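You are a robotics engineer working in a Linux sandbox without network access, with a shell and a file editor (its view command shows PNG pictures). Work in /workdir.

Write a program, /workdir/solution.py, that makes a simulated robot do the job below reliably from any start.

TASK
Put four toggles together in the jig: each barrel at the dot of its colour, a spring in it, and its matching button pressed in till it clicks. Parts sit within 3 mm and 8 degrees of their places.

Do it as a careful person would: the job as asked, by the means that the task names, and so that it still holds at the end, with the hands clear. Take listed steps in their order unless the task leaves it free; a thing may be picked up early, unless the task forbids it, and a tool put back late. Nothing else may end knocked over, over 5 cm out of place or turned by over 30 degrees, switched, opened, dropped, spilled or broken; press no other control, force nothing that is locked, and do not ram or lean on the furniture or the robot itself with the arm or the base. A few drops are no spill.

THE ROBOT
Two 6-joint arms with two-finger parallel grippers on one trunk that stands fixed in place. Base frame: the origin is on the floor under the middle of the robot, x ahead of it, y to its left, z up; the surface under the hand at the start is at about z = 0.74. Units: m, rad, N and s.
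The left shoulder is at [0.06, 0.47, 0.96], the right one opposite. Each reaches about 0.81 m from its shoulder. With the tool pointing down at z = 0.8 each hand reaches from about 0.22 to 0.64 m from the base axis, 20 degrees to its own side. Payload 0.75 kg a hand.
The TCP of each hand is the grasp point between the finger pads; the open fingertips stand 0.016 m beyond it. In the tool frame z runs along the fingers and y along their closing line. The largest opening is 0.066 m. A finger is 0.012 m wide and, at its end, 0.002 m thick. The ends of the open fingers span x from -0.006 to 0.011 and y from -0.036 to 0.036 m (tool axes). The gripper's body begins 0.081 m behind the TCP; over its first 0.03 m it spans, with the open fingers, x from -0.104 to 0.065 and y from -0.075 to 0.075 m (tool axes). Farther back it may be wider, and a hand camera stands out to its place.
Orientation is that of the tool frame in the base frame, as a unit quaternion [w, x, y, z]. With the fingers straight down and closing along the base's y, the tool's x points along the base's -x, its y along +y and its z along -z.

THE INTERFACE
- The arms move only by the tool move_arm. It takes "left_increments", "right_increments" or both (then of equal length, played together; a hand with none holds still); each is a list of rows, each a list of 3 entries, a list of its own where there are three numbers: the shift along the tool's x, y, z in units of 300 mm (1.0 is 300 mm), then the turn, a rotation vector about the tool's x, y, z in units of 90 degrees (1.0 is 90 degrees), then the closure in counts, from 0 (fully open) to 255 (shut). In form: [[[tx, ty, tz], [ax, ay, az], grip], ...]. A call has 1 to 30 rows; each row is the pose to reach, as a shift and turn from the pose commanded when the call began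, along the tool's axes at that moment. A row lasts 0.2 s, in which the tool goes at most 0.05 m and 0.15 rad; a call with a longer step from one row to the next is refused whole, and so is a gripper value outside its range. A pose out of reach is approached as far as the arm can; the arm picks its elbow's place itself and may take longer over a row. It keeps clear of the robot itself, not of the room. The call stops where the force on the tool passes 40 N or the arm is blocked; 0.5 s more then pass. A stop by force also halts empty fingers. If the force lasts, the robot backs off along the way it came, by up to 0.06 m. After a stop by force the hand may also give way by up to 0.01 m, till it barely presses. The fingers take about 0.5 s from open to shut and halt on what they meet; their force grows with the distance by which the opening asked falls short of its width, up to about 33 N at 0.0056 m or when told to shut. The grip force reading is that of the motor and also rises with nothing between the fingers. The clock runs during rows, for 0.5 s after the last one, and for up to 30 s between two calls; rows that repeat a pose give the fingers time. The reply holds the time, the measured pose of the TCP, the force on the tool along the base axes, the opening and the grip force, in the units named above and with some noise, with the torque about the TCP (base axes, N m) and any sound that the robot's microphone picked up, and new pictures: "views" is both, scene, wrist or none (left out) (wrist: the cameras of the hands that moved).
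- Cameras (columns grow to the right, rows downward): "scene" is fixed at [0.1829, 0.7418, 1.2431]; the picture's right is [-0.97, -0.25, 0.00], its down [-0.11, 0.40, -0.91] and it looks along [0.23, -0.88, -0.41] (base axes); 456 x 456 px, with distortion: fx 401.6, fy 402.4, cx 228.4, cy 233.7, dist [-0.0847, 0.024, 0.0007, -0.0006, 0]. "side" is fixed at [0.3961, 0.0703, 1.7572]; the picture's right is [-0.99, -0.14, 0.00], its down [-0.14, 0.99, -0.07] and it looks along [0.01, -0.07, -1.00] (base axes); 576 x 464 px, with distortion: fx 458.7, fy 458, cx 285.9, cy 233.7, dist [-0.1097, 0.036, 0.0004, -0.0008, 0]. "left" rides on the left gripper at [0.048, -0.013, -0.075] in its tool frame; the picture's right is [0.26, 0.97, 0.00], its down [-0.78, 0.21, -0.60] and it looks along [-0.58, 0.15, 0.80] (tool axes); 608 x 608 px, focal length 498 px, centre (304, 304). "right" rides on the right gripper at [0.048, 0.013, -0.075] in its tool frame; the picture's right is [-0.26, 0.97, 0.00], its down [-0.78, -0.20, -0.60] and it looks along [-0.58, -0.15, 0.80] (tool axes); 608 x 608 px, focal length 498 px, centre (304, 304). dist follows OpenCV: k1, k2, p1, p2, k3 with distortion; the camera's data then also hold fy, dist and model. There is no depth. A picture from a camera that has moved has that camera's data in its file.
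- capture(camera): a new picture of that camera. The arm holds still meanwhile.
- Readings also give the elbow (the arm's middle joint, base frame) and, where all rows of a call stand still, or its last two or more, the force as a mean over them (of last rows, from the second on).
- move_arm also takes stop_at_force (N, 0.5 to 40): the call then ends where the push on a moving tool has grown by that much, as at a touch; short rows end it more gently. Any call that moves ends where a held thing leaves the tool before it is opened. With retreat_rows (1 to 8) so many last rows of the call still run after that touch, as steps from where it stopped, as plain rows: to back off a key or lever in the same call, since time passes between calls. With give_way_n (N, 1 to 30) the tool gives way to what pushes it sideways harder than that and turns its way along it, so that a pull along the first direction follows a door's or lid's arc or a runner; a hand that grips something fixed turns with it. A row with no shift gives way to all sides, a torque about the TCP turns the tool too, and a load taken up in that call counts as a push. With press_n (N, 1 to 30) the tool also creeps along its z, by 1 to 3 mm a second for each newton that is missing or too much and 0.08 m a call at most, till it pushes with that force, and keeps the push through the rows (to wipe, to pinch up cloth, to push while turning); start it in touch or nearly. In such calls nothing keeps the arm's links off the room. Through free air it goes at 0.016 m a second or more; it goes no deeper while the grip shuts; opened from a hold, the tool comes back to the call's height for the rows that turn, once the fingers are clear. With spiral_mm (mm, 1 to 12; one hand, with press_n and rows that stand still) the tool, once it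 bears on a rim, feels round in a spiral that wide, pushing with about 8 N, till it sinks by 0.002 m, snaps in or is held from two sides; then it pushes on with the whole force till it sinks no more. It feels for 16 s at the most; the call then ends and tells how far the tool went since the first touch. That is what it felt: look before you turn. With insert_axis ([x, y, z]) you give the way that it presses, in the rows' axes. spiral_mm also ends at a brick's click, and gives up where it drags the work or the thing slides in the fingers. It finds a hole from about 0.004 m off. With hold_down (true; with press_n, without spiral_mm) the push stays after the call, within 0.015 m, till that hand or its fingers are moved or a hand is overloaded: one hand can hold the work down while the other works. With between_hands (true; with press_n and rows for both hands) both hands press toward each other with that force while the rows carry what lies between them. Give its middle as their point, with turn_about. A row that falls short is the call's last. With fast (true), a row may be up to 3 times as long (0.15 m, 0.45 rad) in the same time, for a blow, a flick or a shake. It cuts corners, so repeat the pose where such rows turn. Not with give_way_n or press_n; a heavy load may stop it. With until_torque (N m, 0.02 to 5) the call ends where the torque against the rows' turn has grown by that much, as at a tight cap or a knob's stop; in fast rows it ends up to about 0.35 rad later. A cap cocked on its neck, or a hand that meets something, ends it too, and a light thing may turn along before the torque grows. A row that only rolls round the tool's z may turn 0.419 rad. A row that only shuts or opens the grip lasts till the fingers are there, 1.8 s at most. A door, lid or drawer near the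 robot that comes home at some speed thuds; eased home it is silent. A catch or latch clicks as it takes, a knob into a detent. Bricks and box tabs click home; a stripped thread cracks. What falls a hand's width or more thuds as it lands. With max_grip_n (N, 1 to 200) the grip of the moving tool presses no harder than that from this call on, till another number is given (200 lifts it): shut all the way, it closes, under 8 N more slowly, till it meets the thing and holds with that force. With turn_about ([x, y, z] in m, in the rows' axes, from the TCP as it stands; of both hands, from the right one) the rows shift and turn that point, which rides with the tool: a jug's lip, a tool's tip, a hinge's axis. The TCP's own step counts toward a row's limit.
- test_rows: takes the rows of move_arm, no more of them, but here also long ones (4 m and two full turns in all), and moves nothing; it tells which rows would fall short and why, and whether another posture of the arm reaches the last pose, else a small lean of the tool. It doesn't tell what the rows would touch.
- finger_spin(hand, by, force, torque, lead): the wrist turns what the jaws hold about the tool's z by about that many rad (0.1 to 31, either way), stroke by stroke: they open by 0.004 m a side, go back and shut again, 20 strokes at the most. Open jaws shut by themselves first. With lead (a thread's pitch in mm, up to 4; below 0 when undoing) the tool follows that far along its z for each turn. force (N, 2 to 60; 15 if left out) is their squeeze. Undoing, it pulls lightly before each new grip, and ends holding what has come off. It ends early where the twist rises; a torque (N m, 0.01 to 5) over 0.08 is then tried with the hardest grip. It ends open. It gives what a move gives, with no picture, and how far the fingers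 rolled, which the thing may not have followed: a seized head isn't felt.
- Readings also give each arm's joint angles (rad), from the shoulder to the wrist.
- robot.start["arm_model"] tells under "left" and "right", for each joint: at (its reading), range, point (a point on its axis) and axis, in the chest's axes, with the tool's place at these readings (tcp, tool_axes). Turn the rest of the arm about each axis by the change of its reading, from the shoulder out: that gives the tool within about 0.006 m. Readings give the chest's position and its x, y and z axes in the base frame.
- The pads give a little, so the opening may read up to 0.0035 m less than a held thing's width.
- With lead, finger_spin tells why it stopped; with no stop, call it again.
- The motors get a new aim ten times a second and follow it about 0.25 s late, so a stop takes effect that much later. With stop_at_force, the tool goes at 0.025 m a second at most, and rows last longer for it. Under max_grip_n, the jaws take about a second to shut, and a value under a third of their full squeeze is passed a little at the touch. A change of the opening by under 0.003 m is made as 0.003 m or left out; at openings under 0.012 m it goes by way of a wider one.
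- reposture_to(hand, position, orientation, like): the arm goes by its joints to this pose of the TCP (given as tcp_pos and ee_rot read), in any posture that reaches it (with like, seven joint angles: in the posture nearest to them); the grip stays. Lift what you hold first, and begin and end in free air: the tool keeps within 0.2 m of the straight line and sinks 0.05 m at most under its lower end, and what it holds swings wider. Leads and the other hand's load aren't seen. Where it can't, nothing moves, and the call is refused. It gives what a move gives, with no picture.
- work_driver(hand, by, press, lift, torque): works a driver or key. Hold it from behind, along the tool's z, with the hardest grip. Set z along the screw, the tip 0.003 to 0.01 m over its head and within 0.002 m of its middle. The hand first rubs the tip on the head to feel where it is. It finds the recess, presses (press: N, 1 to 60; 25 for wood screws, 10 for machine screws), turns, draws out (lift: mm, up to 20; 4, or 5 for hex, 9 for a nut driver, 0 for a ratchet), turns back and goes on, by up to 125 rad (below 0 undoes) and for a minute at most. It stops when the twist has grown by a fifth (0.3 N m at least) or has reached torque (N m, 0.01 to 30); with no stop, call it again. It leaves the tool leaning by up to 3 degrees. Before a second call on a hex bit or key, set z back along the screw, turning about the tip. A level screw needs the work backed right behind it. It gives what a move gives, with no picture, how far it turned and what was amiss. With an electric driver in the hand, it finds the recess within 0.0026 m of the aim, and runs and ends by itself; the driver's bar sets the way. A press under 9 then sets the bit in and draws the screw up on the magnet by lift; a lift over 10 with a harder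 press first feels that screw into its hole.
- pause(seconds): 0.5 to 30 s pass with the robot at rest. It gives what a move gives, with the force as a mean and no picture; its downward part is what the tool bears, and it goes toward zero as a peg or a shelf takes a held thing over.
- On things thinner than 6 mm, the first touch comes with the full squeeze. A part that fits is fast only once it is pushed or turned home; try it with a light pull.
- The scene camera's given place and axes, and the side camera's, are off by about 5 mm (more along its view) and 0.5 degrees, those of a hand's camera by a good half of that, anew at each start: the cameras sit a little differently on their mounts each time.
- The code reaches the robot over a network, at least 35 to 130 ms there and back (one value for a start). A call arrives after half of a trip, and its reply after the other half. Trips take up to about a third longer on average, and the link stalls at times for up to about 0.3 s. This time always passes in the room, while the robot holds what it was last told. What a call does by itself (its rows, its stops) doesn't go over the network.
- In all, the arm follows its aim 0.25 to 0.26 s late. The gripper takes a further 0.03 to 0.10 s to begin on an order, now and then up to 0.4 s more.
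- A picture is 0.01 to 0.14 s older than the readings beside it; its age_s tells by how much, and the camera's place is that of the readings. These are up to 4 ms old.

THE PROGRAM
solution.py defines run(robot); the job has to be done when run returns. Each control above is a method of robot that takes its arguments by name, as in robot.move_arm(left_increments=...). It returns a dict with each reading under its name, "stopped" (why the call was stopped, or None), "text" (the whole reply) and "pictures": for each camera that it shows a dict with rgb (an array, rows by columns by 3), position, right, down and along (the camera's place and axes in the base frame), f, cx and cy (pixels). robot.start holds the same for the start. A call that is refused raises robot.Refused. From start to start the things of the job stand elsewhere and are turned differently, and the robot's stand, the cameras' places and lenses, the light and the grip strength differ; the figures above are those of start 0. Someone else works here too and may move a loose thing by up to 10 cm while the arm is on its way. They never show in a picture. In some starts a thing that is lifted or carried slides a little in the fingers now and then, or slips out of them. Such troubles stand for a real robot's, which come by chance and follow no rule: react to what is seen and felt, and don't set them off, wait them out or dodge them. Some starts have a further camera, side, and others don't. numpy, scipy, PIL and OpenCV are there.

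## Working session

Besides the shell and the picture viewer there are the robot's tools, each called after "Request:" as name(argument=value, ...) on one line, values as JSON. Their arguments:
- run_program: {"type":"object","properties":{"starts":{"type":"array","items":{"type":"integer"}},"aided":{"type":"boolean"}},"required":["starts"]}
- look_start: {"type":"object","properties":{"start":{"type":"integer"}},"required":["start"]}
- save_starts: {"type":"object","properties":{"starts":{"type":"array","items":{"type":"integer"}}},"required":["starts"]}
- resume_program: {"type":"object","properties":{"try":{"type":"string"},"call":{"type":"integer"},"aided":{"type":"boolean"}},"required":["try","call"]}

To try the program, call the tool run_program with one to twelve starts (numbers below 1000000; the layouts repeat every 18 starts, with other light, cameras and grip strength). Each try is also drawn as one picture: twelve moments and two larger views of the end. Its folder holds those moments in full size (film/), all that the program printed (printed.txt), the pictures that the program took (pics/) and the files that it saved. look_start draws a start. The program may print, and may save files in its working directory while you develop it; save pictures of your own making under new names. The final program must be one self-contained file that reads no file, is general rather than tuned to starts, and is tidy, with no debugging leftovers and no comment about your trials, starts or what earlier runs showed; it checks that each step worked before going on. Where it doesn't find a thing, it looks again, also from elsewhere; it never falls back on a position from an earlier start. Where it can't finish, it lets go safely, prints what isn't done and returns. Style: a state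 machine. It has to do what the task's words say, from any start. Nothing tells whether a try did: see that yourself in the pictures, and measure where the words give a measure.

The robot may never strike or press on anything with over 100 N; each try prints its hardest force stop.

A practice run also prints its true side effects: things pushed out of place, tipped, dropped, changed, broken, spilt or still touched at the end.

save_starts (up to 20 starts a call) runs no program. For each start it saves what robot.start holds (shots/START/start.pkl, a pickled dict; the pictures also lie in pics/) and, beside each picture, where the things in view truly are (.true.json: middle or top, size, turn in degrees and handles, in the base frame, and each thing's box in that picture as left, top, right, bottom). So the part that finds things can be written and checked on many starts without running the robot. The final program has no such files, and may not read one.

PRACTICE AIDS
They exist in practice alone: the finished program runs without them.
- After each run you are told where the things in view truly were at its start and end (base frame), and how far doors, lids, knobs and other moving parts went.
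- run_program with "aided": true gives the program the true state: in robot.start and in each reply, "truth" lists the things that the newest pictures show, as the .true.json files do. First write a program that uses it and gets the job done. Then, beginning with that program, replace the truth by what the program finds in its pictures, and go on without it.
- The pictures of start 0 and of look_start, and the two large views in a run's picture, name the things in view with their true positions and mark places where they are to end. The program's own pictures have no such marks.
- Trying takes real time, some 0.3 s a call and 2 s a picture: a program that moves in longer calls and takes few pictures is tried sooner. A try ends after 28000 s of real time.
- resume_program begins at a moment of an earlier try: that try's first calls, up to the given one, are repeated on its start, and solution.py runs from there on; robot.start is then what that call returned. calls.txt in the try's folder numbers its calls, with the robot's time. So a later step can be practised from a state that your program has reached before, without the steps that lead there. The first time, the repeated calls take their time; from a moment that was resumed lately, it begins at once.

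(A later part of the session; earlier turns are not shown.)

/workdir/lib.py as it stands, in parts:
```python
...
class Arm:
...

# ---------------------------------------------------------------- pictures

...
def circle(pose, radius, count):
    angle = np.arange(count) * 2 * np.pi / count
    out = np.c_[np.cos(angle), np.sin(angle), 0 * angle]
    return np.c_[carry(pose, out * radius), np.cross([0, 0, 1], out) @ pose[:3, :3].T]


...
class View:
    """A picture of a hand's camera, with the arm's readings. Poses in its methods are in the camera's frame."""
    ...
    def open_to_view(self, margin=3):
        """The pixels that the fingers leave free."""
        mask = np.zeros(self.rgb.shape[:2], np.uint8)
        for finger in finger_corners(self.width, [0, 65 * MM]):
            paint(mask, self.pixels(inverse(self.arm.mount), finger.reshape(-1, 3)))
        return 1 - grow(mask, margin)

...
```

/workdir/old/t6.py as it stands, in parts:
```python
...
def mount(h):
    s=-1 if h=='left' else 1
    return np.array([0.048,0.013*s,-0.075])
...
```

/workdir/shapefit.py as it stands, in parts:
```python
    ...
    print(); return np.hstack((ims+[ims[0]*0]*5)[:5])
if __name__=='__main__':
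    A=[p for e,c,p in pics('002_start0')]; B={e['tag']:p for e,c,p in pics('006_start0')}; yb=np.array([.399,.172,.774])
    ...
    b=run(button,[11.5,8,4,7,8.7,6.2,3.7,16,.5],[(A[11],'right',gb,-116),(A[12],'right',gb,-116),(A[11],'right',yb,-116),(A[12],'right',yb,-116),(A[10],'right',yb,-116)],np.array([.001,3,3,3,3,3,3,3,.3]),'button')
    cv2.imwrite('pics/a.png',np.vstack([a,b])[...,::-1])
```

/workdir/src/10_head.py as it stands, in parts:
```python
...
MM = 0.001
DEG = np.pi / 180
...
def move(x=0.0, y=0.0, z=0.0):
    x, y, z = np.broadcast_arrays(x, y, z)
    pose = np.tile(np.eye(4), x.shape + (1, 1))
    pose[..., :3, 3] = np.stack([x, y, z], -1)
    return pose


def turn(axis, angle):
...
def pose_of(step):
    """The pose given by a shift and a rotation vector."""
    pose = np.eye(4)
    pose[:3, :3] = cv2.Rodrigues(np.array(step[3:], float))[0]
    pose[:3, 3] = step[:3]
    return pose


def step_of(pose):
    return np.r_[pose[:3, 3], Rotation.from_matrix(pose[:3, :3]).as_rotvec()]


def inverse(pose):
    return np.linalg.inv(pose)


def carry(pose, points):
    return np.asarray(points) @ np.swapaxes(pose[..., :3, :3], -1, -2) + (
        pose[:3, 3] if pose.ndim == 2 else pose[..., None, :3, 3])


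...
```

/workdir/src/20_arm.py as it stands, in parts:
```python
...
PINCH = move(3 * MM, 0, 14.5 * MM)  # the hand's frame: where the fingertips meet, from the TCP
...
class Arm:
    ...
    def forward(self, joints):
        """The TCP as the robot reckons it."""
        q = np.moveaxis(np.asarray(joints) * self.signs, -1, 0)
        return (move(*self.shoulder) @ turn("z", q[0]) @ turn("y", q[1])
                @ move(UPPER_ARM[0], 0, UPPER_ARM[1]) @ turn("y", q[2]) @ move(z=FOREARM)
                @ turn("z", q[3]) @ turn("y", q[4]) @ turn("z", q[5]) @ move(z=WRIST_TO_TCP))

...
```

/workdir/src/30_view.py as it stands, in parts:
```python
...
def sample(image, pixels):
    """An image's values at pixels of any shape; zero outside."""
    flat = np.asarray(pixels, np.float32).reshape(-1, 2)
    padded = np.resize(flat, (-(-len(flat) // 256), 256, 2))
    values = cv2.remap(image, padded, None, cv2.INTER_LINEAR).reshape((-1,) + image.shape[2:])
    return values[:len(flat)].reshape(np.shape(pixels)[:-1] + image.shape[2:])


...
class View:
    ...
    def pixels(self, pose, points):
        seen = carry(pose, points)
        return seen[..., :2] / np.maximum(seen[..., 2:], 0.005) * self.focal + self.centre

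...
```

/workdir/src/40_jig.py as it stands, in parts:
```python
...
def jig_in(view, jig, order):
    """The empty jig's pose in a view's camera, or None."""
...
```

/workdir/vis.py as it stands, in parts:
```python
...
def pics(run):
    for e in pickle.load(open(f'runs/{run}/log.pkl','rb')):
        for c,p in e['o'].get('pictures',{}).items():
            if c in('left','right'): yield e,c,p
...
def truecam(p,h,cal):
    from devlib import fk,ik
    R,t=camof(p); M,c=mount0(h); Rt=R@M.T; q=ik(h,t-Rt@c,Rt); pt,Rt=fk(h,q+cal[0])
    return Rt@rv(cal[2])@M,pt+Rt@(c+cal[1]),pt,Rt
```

```bash
cd /workdir && for s in 0 6 7; do head -10 runs/008_start$s/printed.txt | cut -c1-150; done; grep -o "'text': '[^']*'" runs/008_start*/printed.txt | cut -c1-330; grep -o "^{.\{200\}" runs/008_start6/printed.txt
cat > dev.py <<'E'
import pickle,glob,sys
from lib import *
np.set_printoptions(precision=4,suppress=True,linewidth=200)
class Run:
    def __init__(s,name):
        s.name=name if '_' in name else sorted(glob.glob(f'runs/*_start{name}'))[-1][5:]
        s.d=pickle.load(open(f'runs/{s.name}/log.pkl','rb')); s.log=s.d['log']; s.start=s.d['start']
        s.last={e['side']:e for e in s.log}
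    def view(s,e,final=False):
        a=Arm(s,e['side']); c=s.last[e['side']] if final else e
        a.offsets,a.base,a.mount=c['offsets'],c['base'],c['mount']; a.joints=e['joints']; a.width=e['width']
        a.reply={'pictures':{e['side']:dict(rgb=cv2.imdecode(e['png'],1),f=498.,cx=304.,cy=304.)}}
        v=View(a); v.tag=e['tag']; v.truth=e['truth']; v.e=e; return v
    def views(s,*tags,final=True): return [s.view(e,final) for e in s.log if e['png'] is not None and (not tags or any(t in e['tag'] for t in tags))]
def sheet(ims,sz=456,cols=None,names=None,out='pics/a.png'):
    ims=[cv2.resize(np.ascontiguousarray(i),(sz,sz*i.shape[0]//i.shape[1]),interpolation=cv2.INTER_AREA if i.shape[1]>sz else cv2.INTER_CUBIC) for i in ims]; n=cols or 1830//sz
    for i,t in zip(ims,names or []): cv2.putText(i,str(t),(4,i.shape[0]-6),0,.5,(255,0,255),1+(sz>400))
    while len(ims)%n and len(ims)>n: ims.append(ims[0]*0)
    cv2.imwrite(out,np.vstack([np.hstack(ims[k:k+n]) for k in range(0,len(ims),n)])[...,::-1])
def dots(im,uv,col=(255,0,255),k=1,r=1):
    for p in np.reshape(uv,(-1,2)):
        if np.abs(p).max()<2000: cv2.circle(im,(int(round(((p[0]+.5)*k-.5)*8)),int(round(((p[1]+.5)*k-.5)*8))),int(8*r),col,-1,cv2.LINE_AA,3)
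    return im
def outline(im,mask,col=(0,255,255)):
    cv2.drawContours(im,cv2.findContours(mask.astype('u1'),cv2.RETR_LIST,cv2.CHAIN_APPROX_NONE)[0],-1,col,1); return im
if __name__=='__main__':
    r=Run(sys.argv[1]); V=r.views(*sys.argv[3:]); sheet([v.rgb for v in V],int(sys.argv[2]),names=[v.tag for v in V])
E
python3 -c "
from dev import *
V=Run('0').views('survey')+Run('7').views('survey')
sheet([outline(v.rgb.copy(),v.open_to_view()) for v in V],304)"
```

```text
left 0.24 (array([0.5339, 0.0228, 0.758 ]), 'red')
left 0.12 (array([0.541 , 0.0152, 0.758 ]), 'red')
left 0.0 (array([0.5454, 0.0107, 0.758 ]), 'red')
mount [ 0.5455  1.2406  2.9747  0.197   0.3468 -0.3127]
7 misfit 0.85 [ 0.1  0.1  0.1  2.3 -1.7 -1.8] [-2.5 40.   3. ]
right -0.36 (array([ 0.5138, -0.0102,  0.758 ]), 'red')
right -0.24 (array([ 0.5171, -0.0216,  0.758 ]), 'red')
right -0.12 (array([ 0.5224, -0.0248,  0.758 ]), 'red')
mount [ 1.0772  1.3967  5.7412 -0.1092 -0.0562 -0.1073]
7 misfit 1.11 [ 0.2  0.2  0.  -0.5 -2.4  2.4] [-12.5  35.2   2.6]
left 0.24 (array([ 0.4814, -0.0502,  0.758 ]), 'red')
left 0.12 (array([ 0.4812, -0.0474,  0.758 ]), 'red')
left 0.0 (array([ 0.4813, -0.0489,  0.758 ]), 'red')
mount [ 1.7398  0.1765 -6.6971  0.1673 -0.0366  0.1289]
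7 misfit 0.71 [ 0.1  0.1 -0.1 -0.8 -1.7  0.3] [-14.    5.9   1.8]
right -0.36 (array([ 0.5093, -0.043 ,  0.758 ]), 'red')
right -0.24 (array([ 0.4983, -0.0548,  0.758 ]), 'red')
right -0.12 (array([ 0.4893, -0.0606,  0.758 ]), 'red')
mount [ 1.4681  0.1591 -2.7928  0.1122 -0.1718  0.0454]
7 misfit 0.55 [ 1.4  0.2  0.4 -1.4 -0.7 -2.1] [-0.2  5.4  2.5]
left 0.24 (array([ 0.5258, -0.1386,  0.758 ]), 'red')
left 0.12 (array([ 0.5311, -0.1453,  0.758 ]), 'red')
left 0.0 (array([ 0.5361, -0.1499,  0.758 ]), 'red')
mount [-2.6839 -0.9668 -0.2991 -0.1699  0.1197  0.0943]
7 misfit 0.64 [ 1.   0.5  0.3  0.7 -1.6  0.4] [-0.3 31.9  5.4]
right -0.36 (array([ 0.5494, -0.1824,  0.758 ]), 'red')
right -0.24 (array([ 0.5572, -0.1661,  0.758 ]), 'red')
right -0.12 None
mount [-1.7423  1.7521 -1.3864 -0.1424 -0.1003 -0.0217]
7 misfit 0.54 [-1.7  0.3 -0.2  3.   2.7 -1.4] [-8.6 27.7  1.4]
runs/008_start0/printed.txt:'text': 'every row is in reach'
runs/008_start6/printed.txt:'text': 'every row is in reach'
runs/008_start6/printed.txt:'text': 'left hand would fall short: row 1 (row 1: the arm is stretched; short by 0.376 m and 0.017 rad; no clear posture reaches the last pose from here)'
runs/008_start7/printed.txt:'text': 'every row is in reach'
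{'stopped': None, 'text': 'every row is in reach', 'every row is in reach': '', 'truth': [{'name': 'red toggle barrel', 'centre': [0.452, 0.139, 0.757], 'size': [0.026, 0.019, 0.034], 'yaw': 115.0, 'ti
{'stopped': None, 'text': "left hand would fall short: row 1 (row 1: the arm would meet the robot's body; short by 0.071 m and 0.0 rad; no clear posture reaches the last pose from here)", 'left hand wo
{'stopped': None, 'text': 'left hand would fall short: row 1 (row 1: the arm is stretched; short by 0.376 m and 0.017 rad; no clear posture reaches the last pose from here)', 'left hand would fall shor
```

View /workdir/pics/a.png

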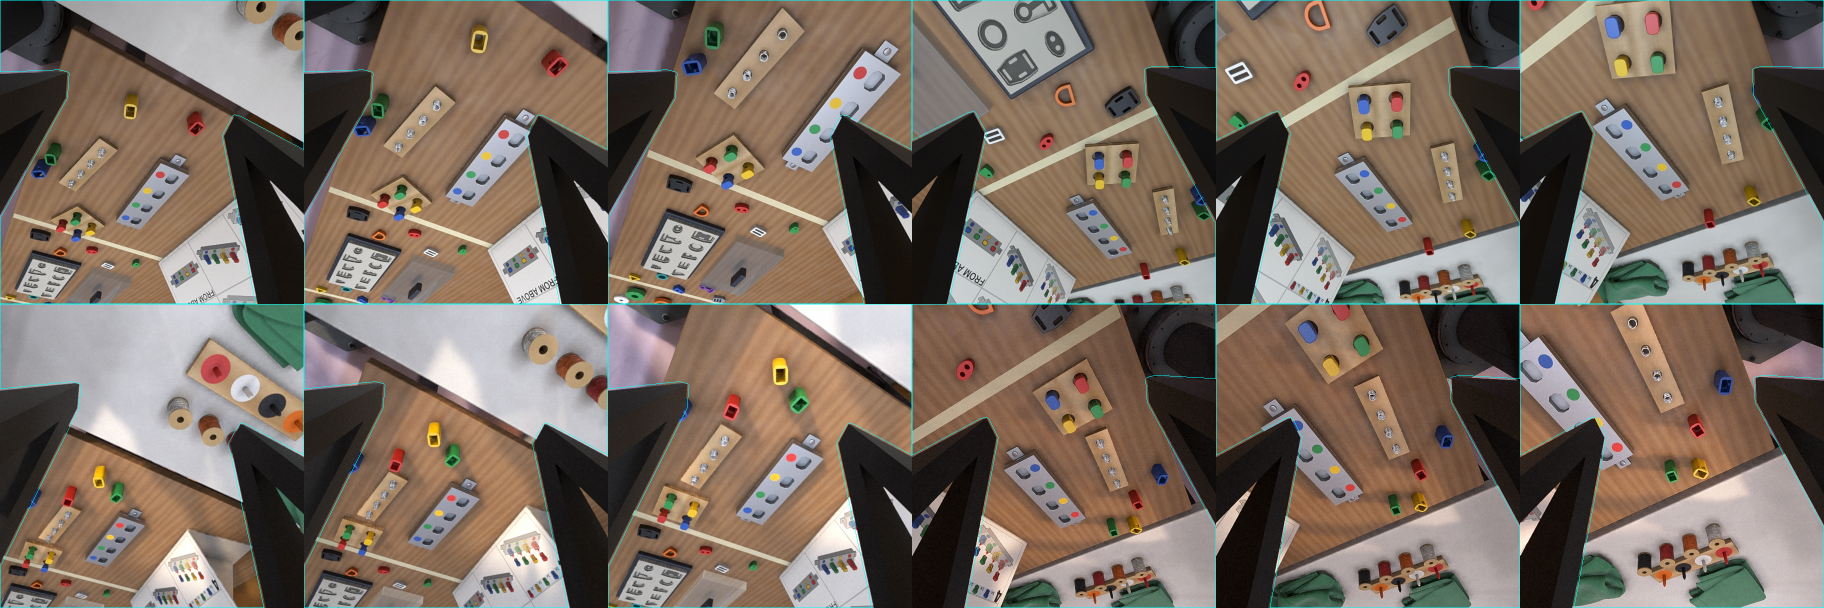

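```bash
cd /workdir && cat > t21.py <<'E'
from dev import *
def grav(arm,q):
    q=q*arm.signs; A=turn('y',q[1]); e=carry(A,[0.0595,0,0.3]); A=(A@turn('y',q[2]))[:3,:3]; w=e+A[:,2]*0.3; B=A@turn('z',q[3])[:3,:3]; C=B@turn('y',q[4])[:3,:3]; c=w+C[:,2]*0.1
    m=[(0.8,e*0.6),(0.7,(e+w)/2),(1.0,c)]; g=np.array([0,0,-1.])
    T=lambda ax,o,ms:sum(mm*ax@np.cross(x-o,g) for mm,x in ms)
    return np.array([0,T(np.array([0,1.,0]),0*e,m),T(np.array([0,1.,0]),e,m[1:]),T(A[:,2],w,m[2:]),T(B[:,1],w,m[2:]),0])*arm.signs
for s in '067':
    r=Run(s); jig,order=r.d['found']
    for side in('left','right'):
        V=[v for v in r.views('cal','survey') if v.arm.side==side]; S=[(v,jig_in(v,jig,order)) for v in V]; S=[x for x in S if x[1] is not None][-7:]
        arm=V[0].arm; J=np.array([v.joints for v,_ in S]); X=np.array([x for _,x in S]); G=np.array([grav(arm,q) for q in J]); out=''
        for mode in('','h','hr','hrg'):
            sp=np.r_[np.array([3,.6,.6,3,3,3])*DEG,.03,.03,.005,[.002 if 'h' in mode else 1e-7]*3,[.005 if 'r' in mode else 1e-7]*3,[.05 if 'g' in mode else 1e-7]*6]
            def m(x):
                f=move(*x[6:9])@arm.forward(J+x[:6]+G*x[15:])@PINCH@pose_of(x[9:15])@arm.mount@X
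                return np.array([step_of(p) for p in inverse(jig)@f])/np.repeat([.4*MM,.2*DEG],3)
            x=least_squares(lambda x:np.r_[m(x).ravel(),x/sp],np.zeros(21),x_scale=sp).x; e=m(x)
            out+=' | %s %.2f %.2f'%(mode,np.sqrt((e[:,:3]**2).mean())*.4,np.sqrt((e[:,3:]**2).mean())*.2)
            if mode=='hr': y=x
        print(s,side,out,(y[9:12]/MM).round(1),(y[12:15]/DEG).round(2),(y[6:9]/MM).round(1))
E
python3 t21.py
```

```text
0 left  |  0.48 0.28 | h 0.40 0.25 | hr 0.28 0.18 | hrg 0.23 0.17 [ 0.3 -0.2  0.1] [0.25 0.22 0.02] [-3.2 39.4  3.9]
0 right  |  0.58 0.33 | h 0.43 0.28 | hr 0.23 0.23 | hrg 0.23 0.23 [-0.4  0.5  0.3] [-0.29  0.29  0.02] [-13.9  35.5   2.4]
6 left  |  0.53 0.40 | h 0.51 0.36 | hr 0.42 0.31 | hrg 0.39 0.30 [-0.3 -0.2 -0.4] [ 0.31  0.16 -0.  ] [-14.8   5.2   1.8]
6 right  |  0.35 0.25 | h 0.21 0.23 | hr 0.22 0.17 | hrg 0.21 0.16 [ 0.  -0.2  0.1] [-0.21  0.21 -0.02] [-1.   6.1  2.4]
7 left  |  0.43 0.18 | h 0.42 0.18 | hr 0.42 0.16 | hrg 0.41 0.17 [ 0.  -0.1  0.4] [ 0.01  0.12 -0.  ] [-0.6 32.3  5.3]
7 right  |  0.41 0.28 | h 0.33 0.26 | hr 0.27 0.19 | hrg 0.25 0.18 [ 0.1 -0.2  0.1] [-0.31  0.2  -0.01] [-9.5 28.9  1.4]
```

```bash
cd /workdir && cat > t22.py <<'E'
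from dev import *
import vis,devlib
class V(View):
    def __init__(s,rgb): s.rgb=rgb; s.focal=498.; s.centre=np.array([303.5,303.5])
def helix(s,ph):
    r,zr,zh,N=s; a=np.arange(40)*np.pi/20; t=np.linspace(-.5,.5,220)
    return np.vstack([np.c_[r*np.cos(a),r*np.sin(a),0*a+k*zr] for k in(-1,1)]+[np.c_[r*np.cos(ph+t*N*2*np.pi),r*np.sin(ph+t*N*2*np.pi),2*t*zh]])*MM
D=[]
for e,c,p in vis.pics('007_start0'):
    if e['tag'] in('s_held','s_hover'):
        R,t,pt,Rt=vis.truecam(p,c,devlib.CAL0[c]); cam=np.eye(4); cam[:3,:3]=R; cam[:3,3]=t
        P=inverse(cam)@move(*(pt+Rt@devlib.TIP-[0,0,.0045])); v=V(p['rgb']); b=np.log(cv2.GaussianBlur(p['rgb'].min(2).astype('f4'),(0,0),.7)+20)
        F=cv2.morphologyEx(b,cv2.MORPH_TOPHAT,cv2.getStructuringElement(2,(11,11))).clip(0,.7); F=cv2.GaussianBlur(F,(0,0),1.0); D.append((v,P,F))
def sc(d,s,x): v,P,F=d; return -sample(F,v.pixels(P@pose_of(np.r_[x[:3]*MM,x[3:5]*DEG*3,0]),helix(s,x[5]))).mean()+1e-3*(x[:5]**2).sum()/4
res=[]
for N in(-5.5,-5,-4.5,-4,4,4.5,5,5.5,6):
    s=np.array([4.9,8,7.5,N]); X=[]
    for d in D:
        c=sorted((sc(d,s,np.array([a,b,0,0,0,ph])),a,b,ph) for a in np.arange(-4,4,.5) for b in np.arange(-1.5,1.6,.5) for ph in np.arange(6.))[:3]
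        X.append(min((minimize(lambda x:sc(d,s,x),[a,b,0,0,0,ph],method='Nelder-Mead',options=dict(initial_simplex=np.array([a,b,0,0,0,ph])+np.vstack([np.zeros(6),np.eye(6)*.4]),maxfev=300)) for _,a,b,ph in c),key=lambda r:r.fun).x)
    for it in range(3):
        s=minimize(lambda y:sum(sc(d,[y[0],8,y[1],y[2]],x) for d,x in zip(D,X)),s[[0,2,3]],method='Powell',bounds=[(4,6),(6,8.2),(s[3]-.4,s[3]+.4)]).x; s=np.array([s[0],8,s[1],s[2]])
        X=[minimize(lambda x:sc(d,s,x),x,method='Nelder-Mead',options=dict(initial_simplex=x+np.vstack([np.zeros(6),np.eye(6)*.3]),maxfev=300)).x for d,x in zip(D,X)]
    f=sum(sc(d,s,x) for d,x in zip(D,X)); print(N,s.round(2),round(f,3)); res.append((f,s,X))
f,s,X=min(res,key=lambda r:r[0]); print(np.round(X,2)); ims=[]
for (v,P,F),x in zip(D,X):
    uv=v.pixels(P@pose_of(np.r_[x[:3]*MM,x[3:5]*DEG*3,0]),helix(s,x[5])); ims.append(dots(cv2.resize(v.rgb,None,fx=4,fy=4,interpolation=2),uv,k=4,r=1.5)[560:1040,1000:1480])
for v,P,F in D: ims.append(cv2.cvtColor(cv2.resize((F*400).clip(0,255).astype('u1'),None,fx=4,fy=4),8)[560:1040,1000:1480])
sheet(ims,400,4)
E
python3 t22.py
```

```text
-5.5 [ 4.72  8.    8.13 -5.75] -1.364
-5 [ 4.82  8.    8.04 -5.03] -1.354
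-4.5 [ 4.8   8.    7.39 -4.36] -1.357
-4 [ 4.81  8.    7.69 -4.02] -1.336
4 [4.8  8.   6.67 3.83] -1.352
4.5 [4.9  8.   7.07 4.43] -1.396
5 [4.82 8.   7.64 5.02] -1.391
5.5 [4.78 8.   8.03 5.37] -1.392
6 [4.8  8.   7.61 6.01] -1.304
[[ 5.6   0.4  -2.31  0.13 -0.24  1.59]
 [ 3.05 -1.11 -0.61 -0.8  -1.47 -0.66]
 [ 1.82  1.07 -2.74  0.53 -0.68  1.01]
 [ 0.59  0.95 -1.48  0.29 -1.05 -0.28]]
```

View /workdir/pics/a.png

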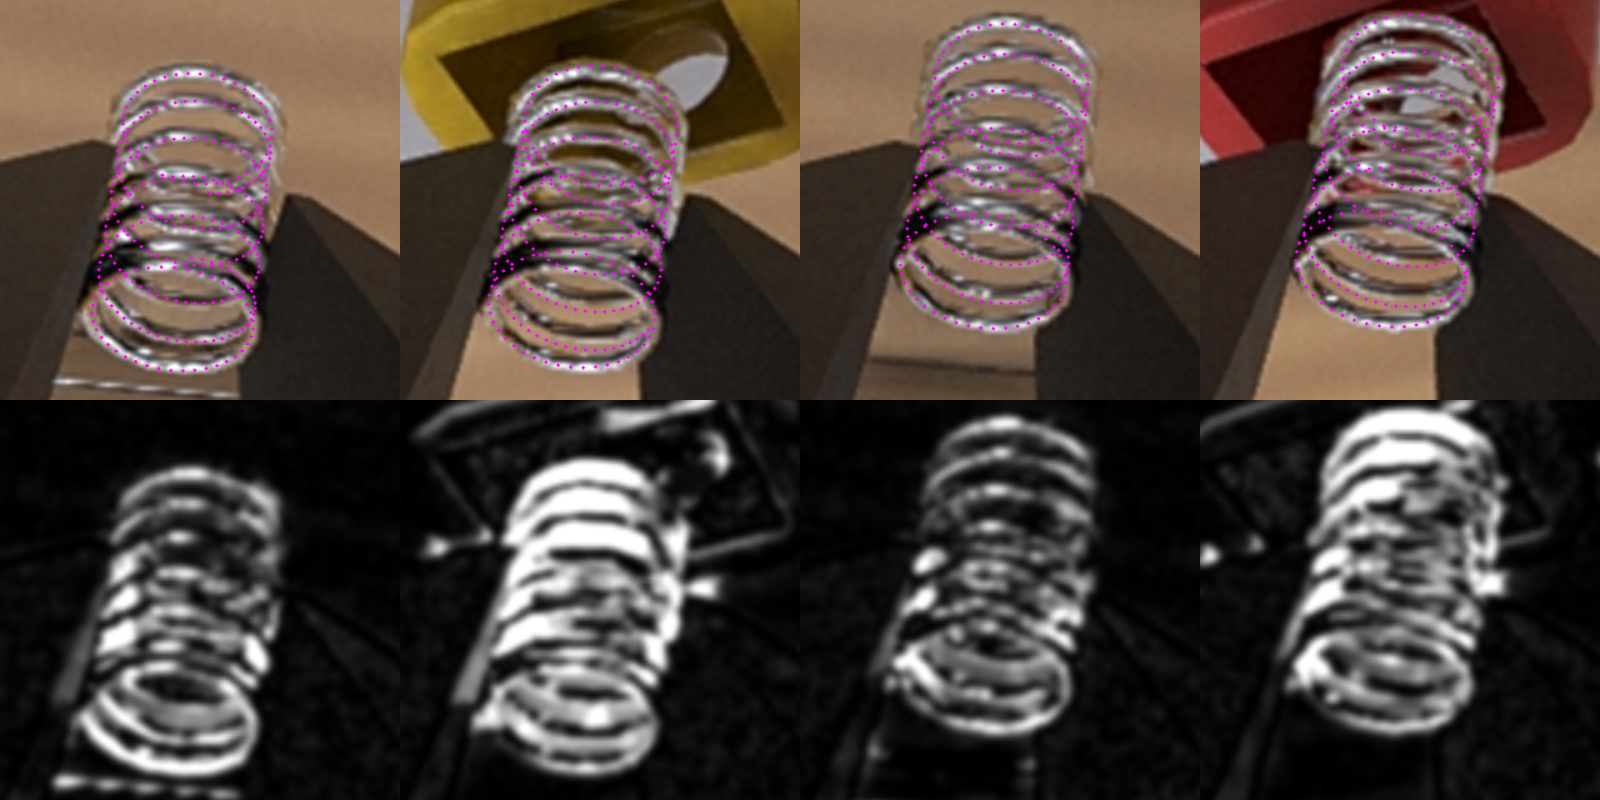

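```bash
cd /workdir && cat > t23.py <<'E'
from dev import *
import vis
def wire(rgb,k):
    f=cv2.GaussianBlur(rgb.astype('f4'),(0,0),.7); b=np.log(f.min(2)+20)
    F=cv2.morphologyEx(b,cv2.MORPH_TOPHAT,cv2.getStructuringElement(2,(11,11)))
    grey=f.min(2)/(f.max(2)+1)
    m=((F>0.16)&(grey>0.62)).astype('u1'); return m,cv2.morphologyEx(m,cv2.MORPH_CLOSE,cv2.getStructuringElement(2,(k,k)))
ims=[]
def add(rgb,k,c,n):
    m,m2=wire(rgb,k); im=outline(rgb.copy(),m2); g=lambda i:cv2.getRectSubPix(i,(n,n),tuple(map(float,c))); ims.append(g(im))
for e,c,p in vis.pics('007_start0'):
    if e['tag'] in('s_held','s_hover','s_at'): add(p['rgb'],15,(310,190),180)
for s in '067':
    r=Run(s)
    for v in r.views('survey')[1:5]:
        P=np.array([t['centre'] for t in v.truth if t['name']=='toggle spring']).mean(0)+v.arm.base
        add(v.rgb,5,v.pixels(inverse(v.camera),P),200)
sheet(ims,304)
E
python3 t23.py
```

```text
(no output)
```

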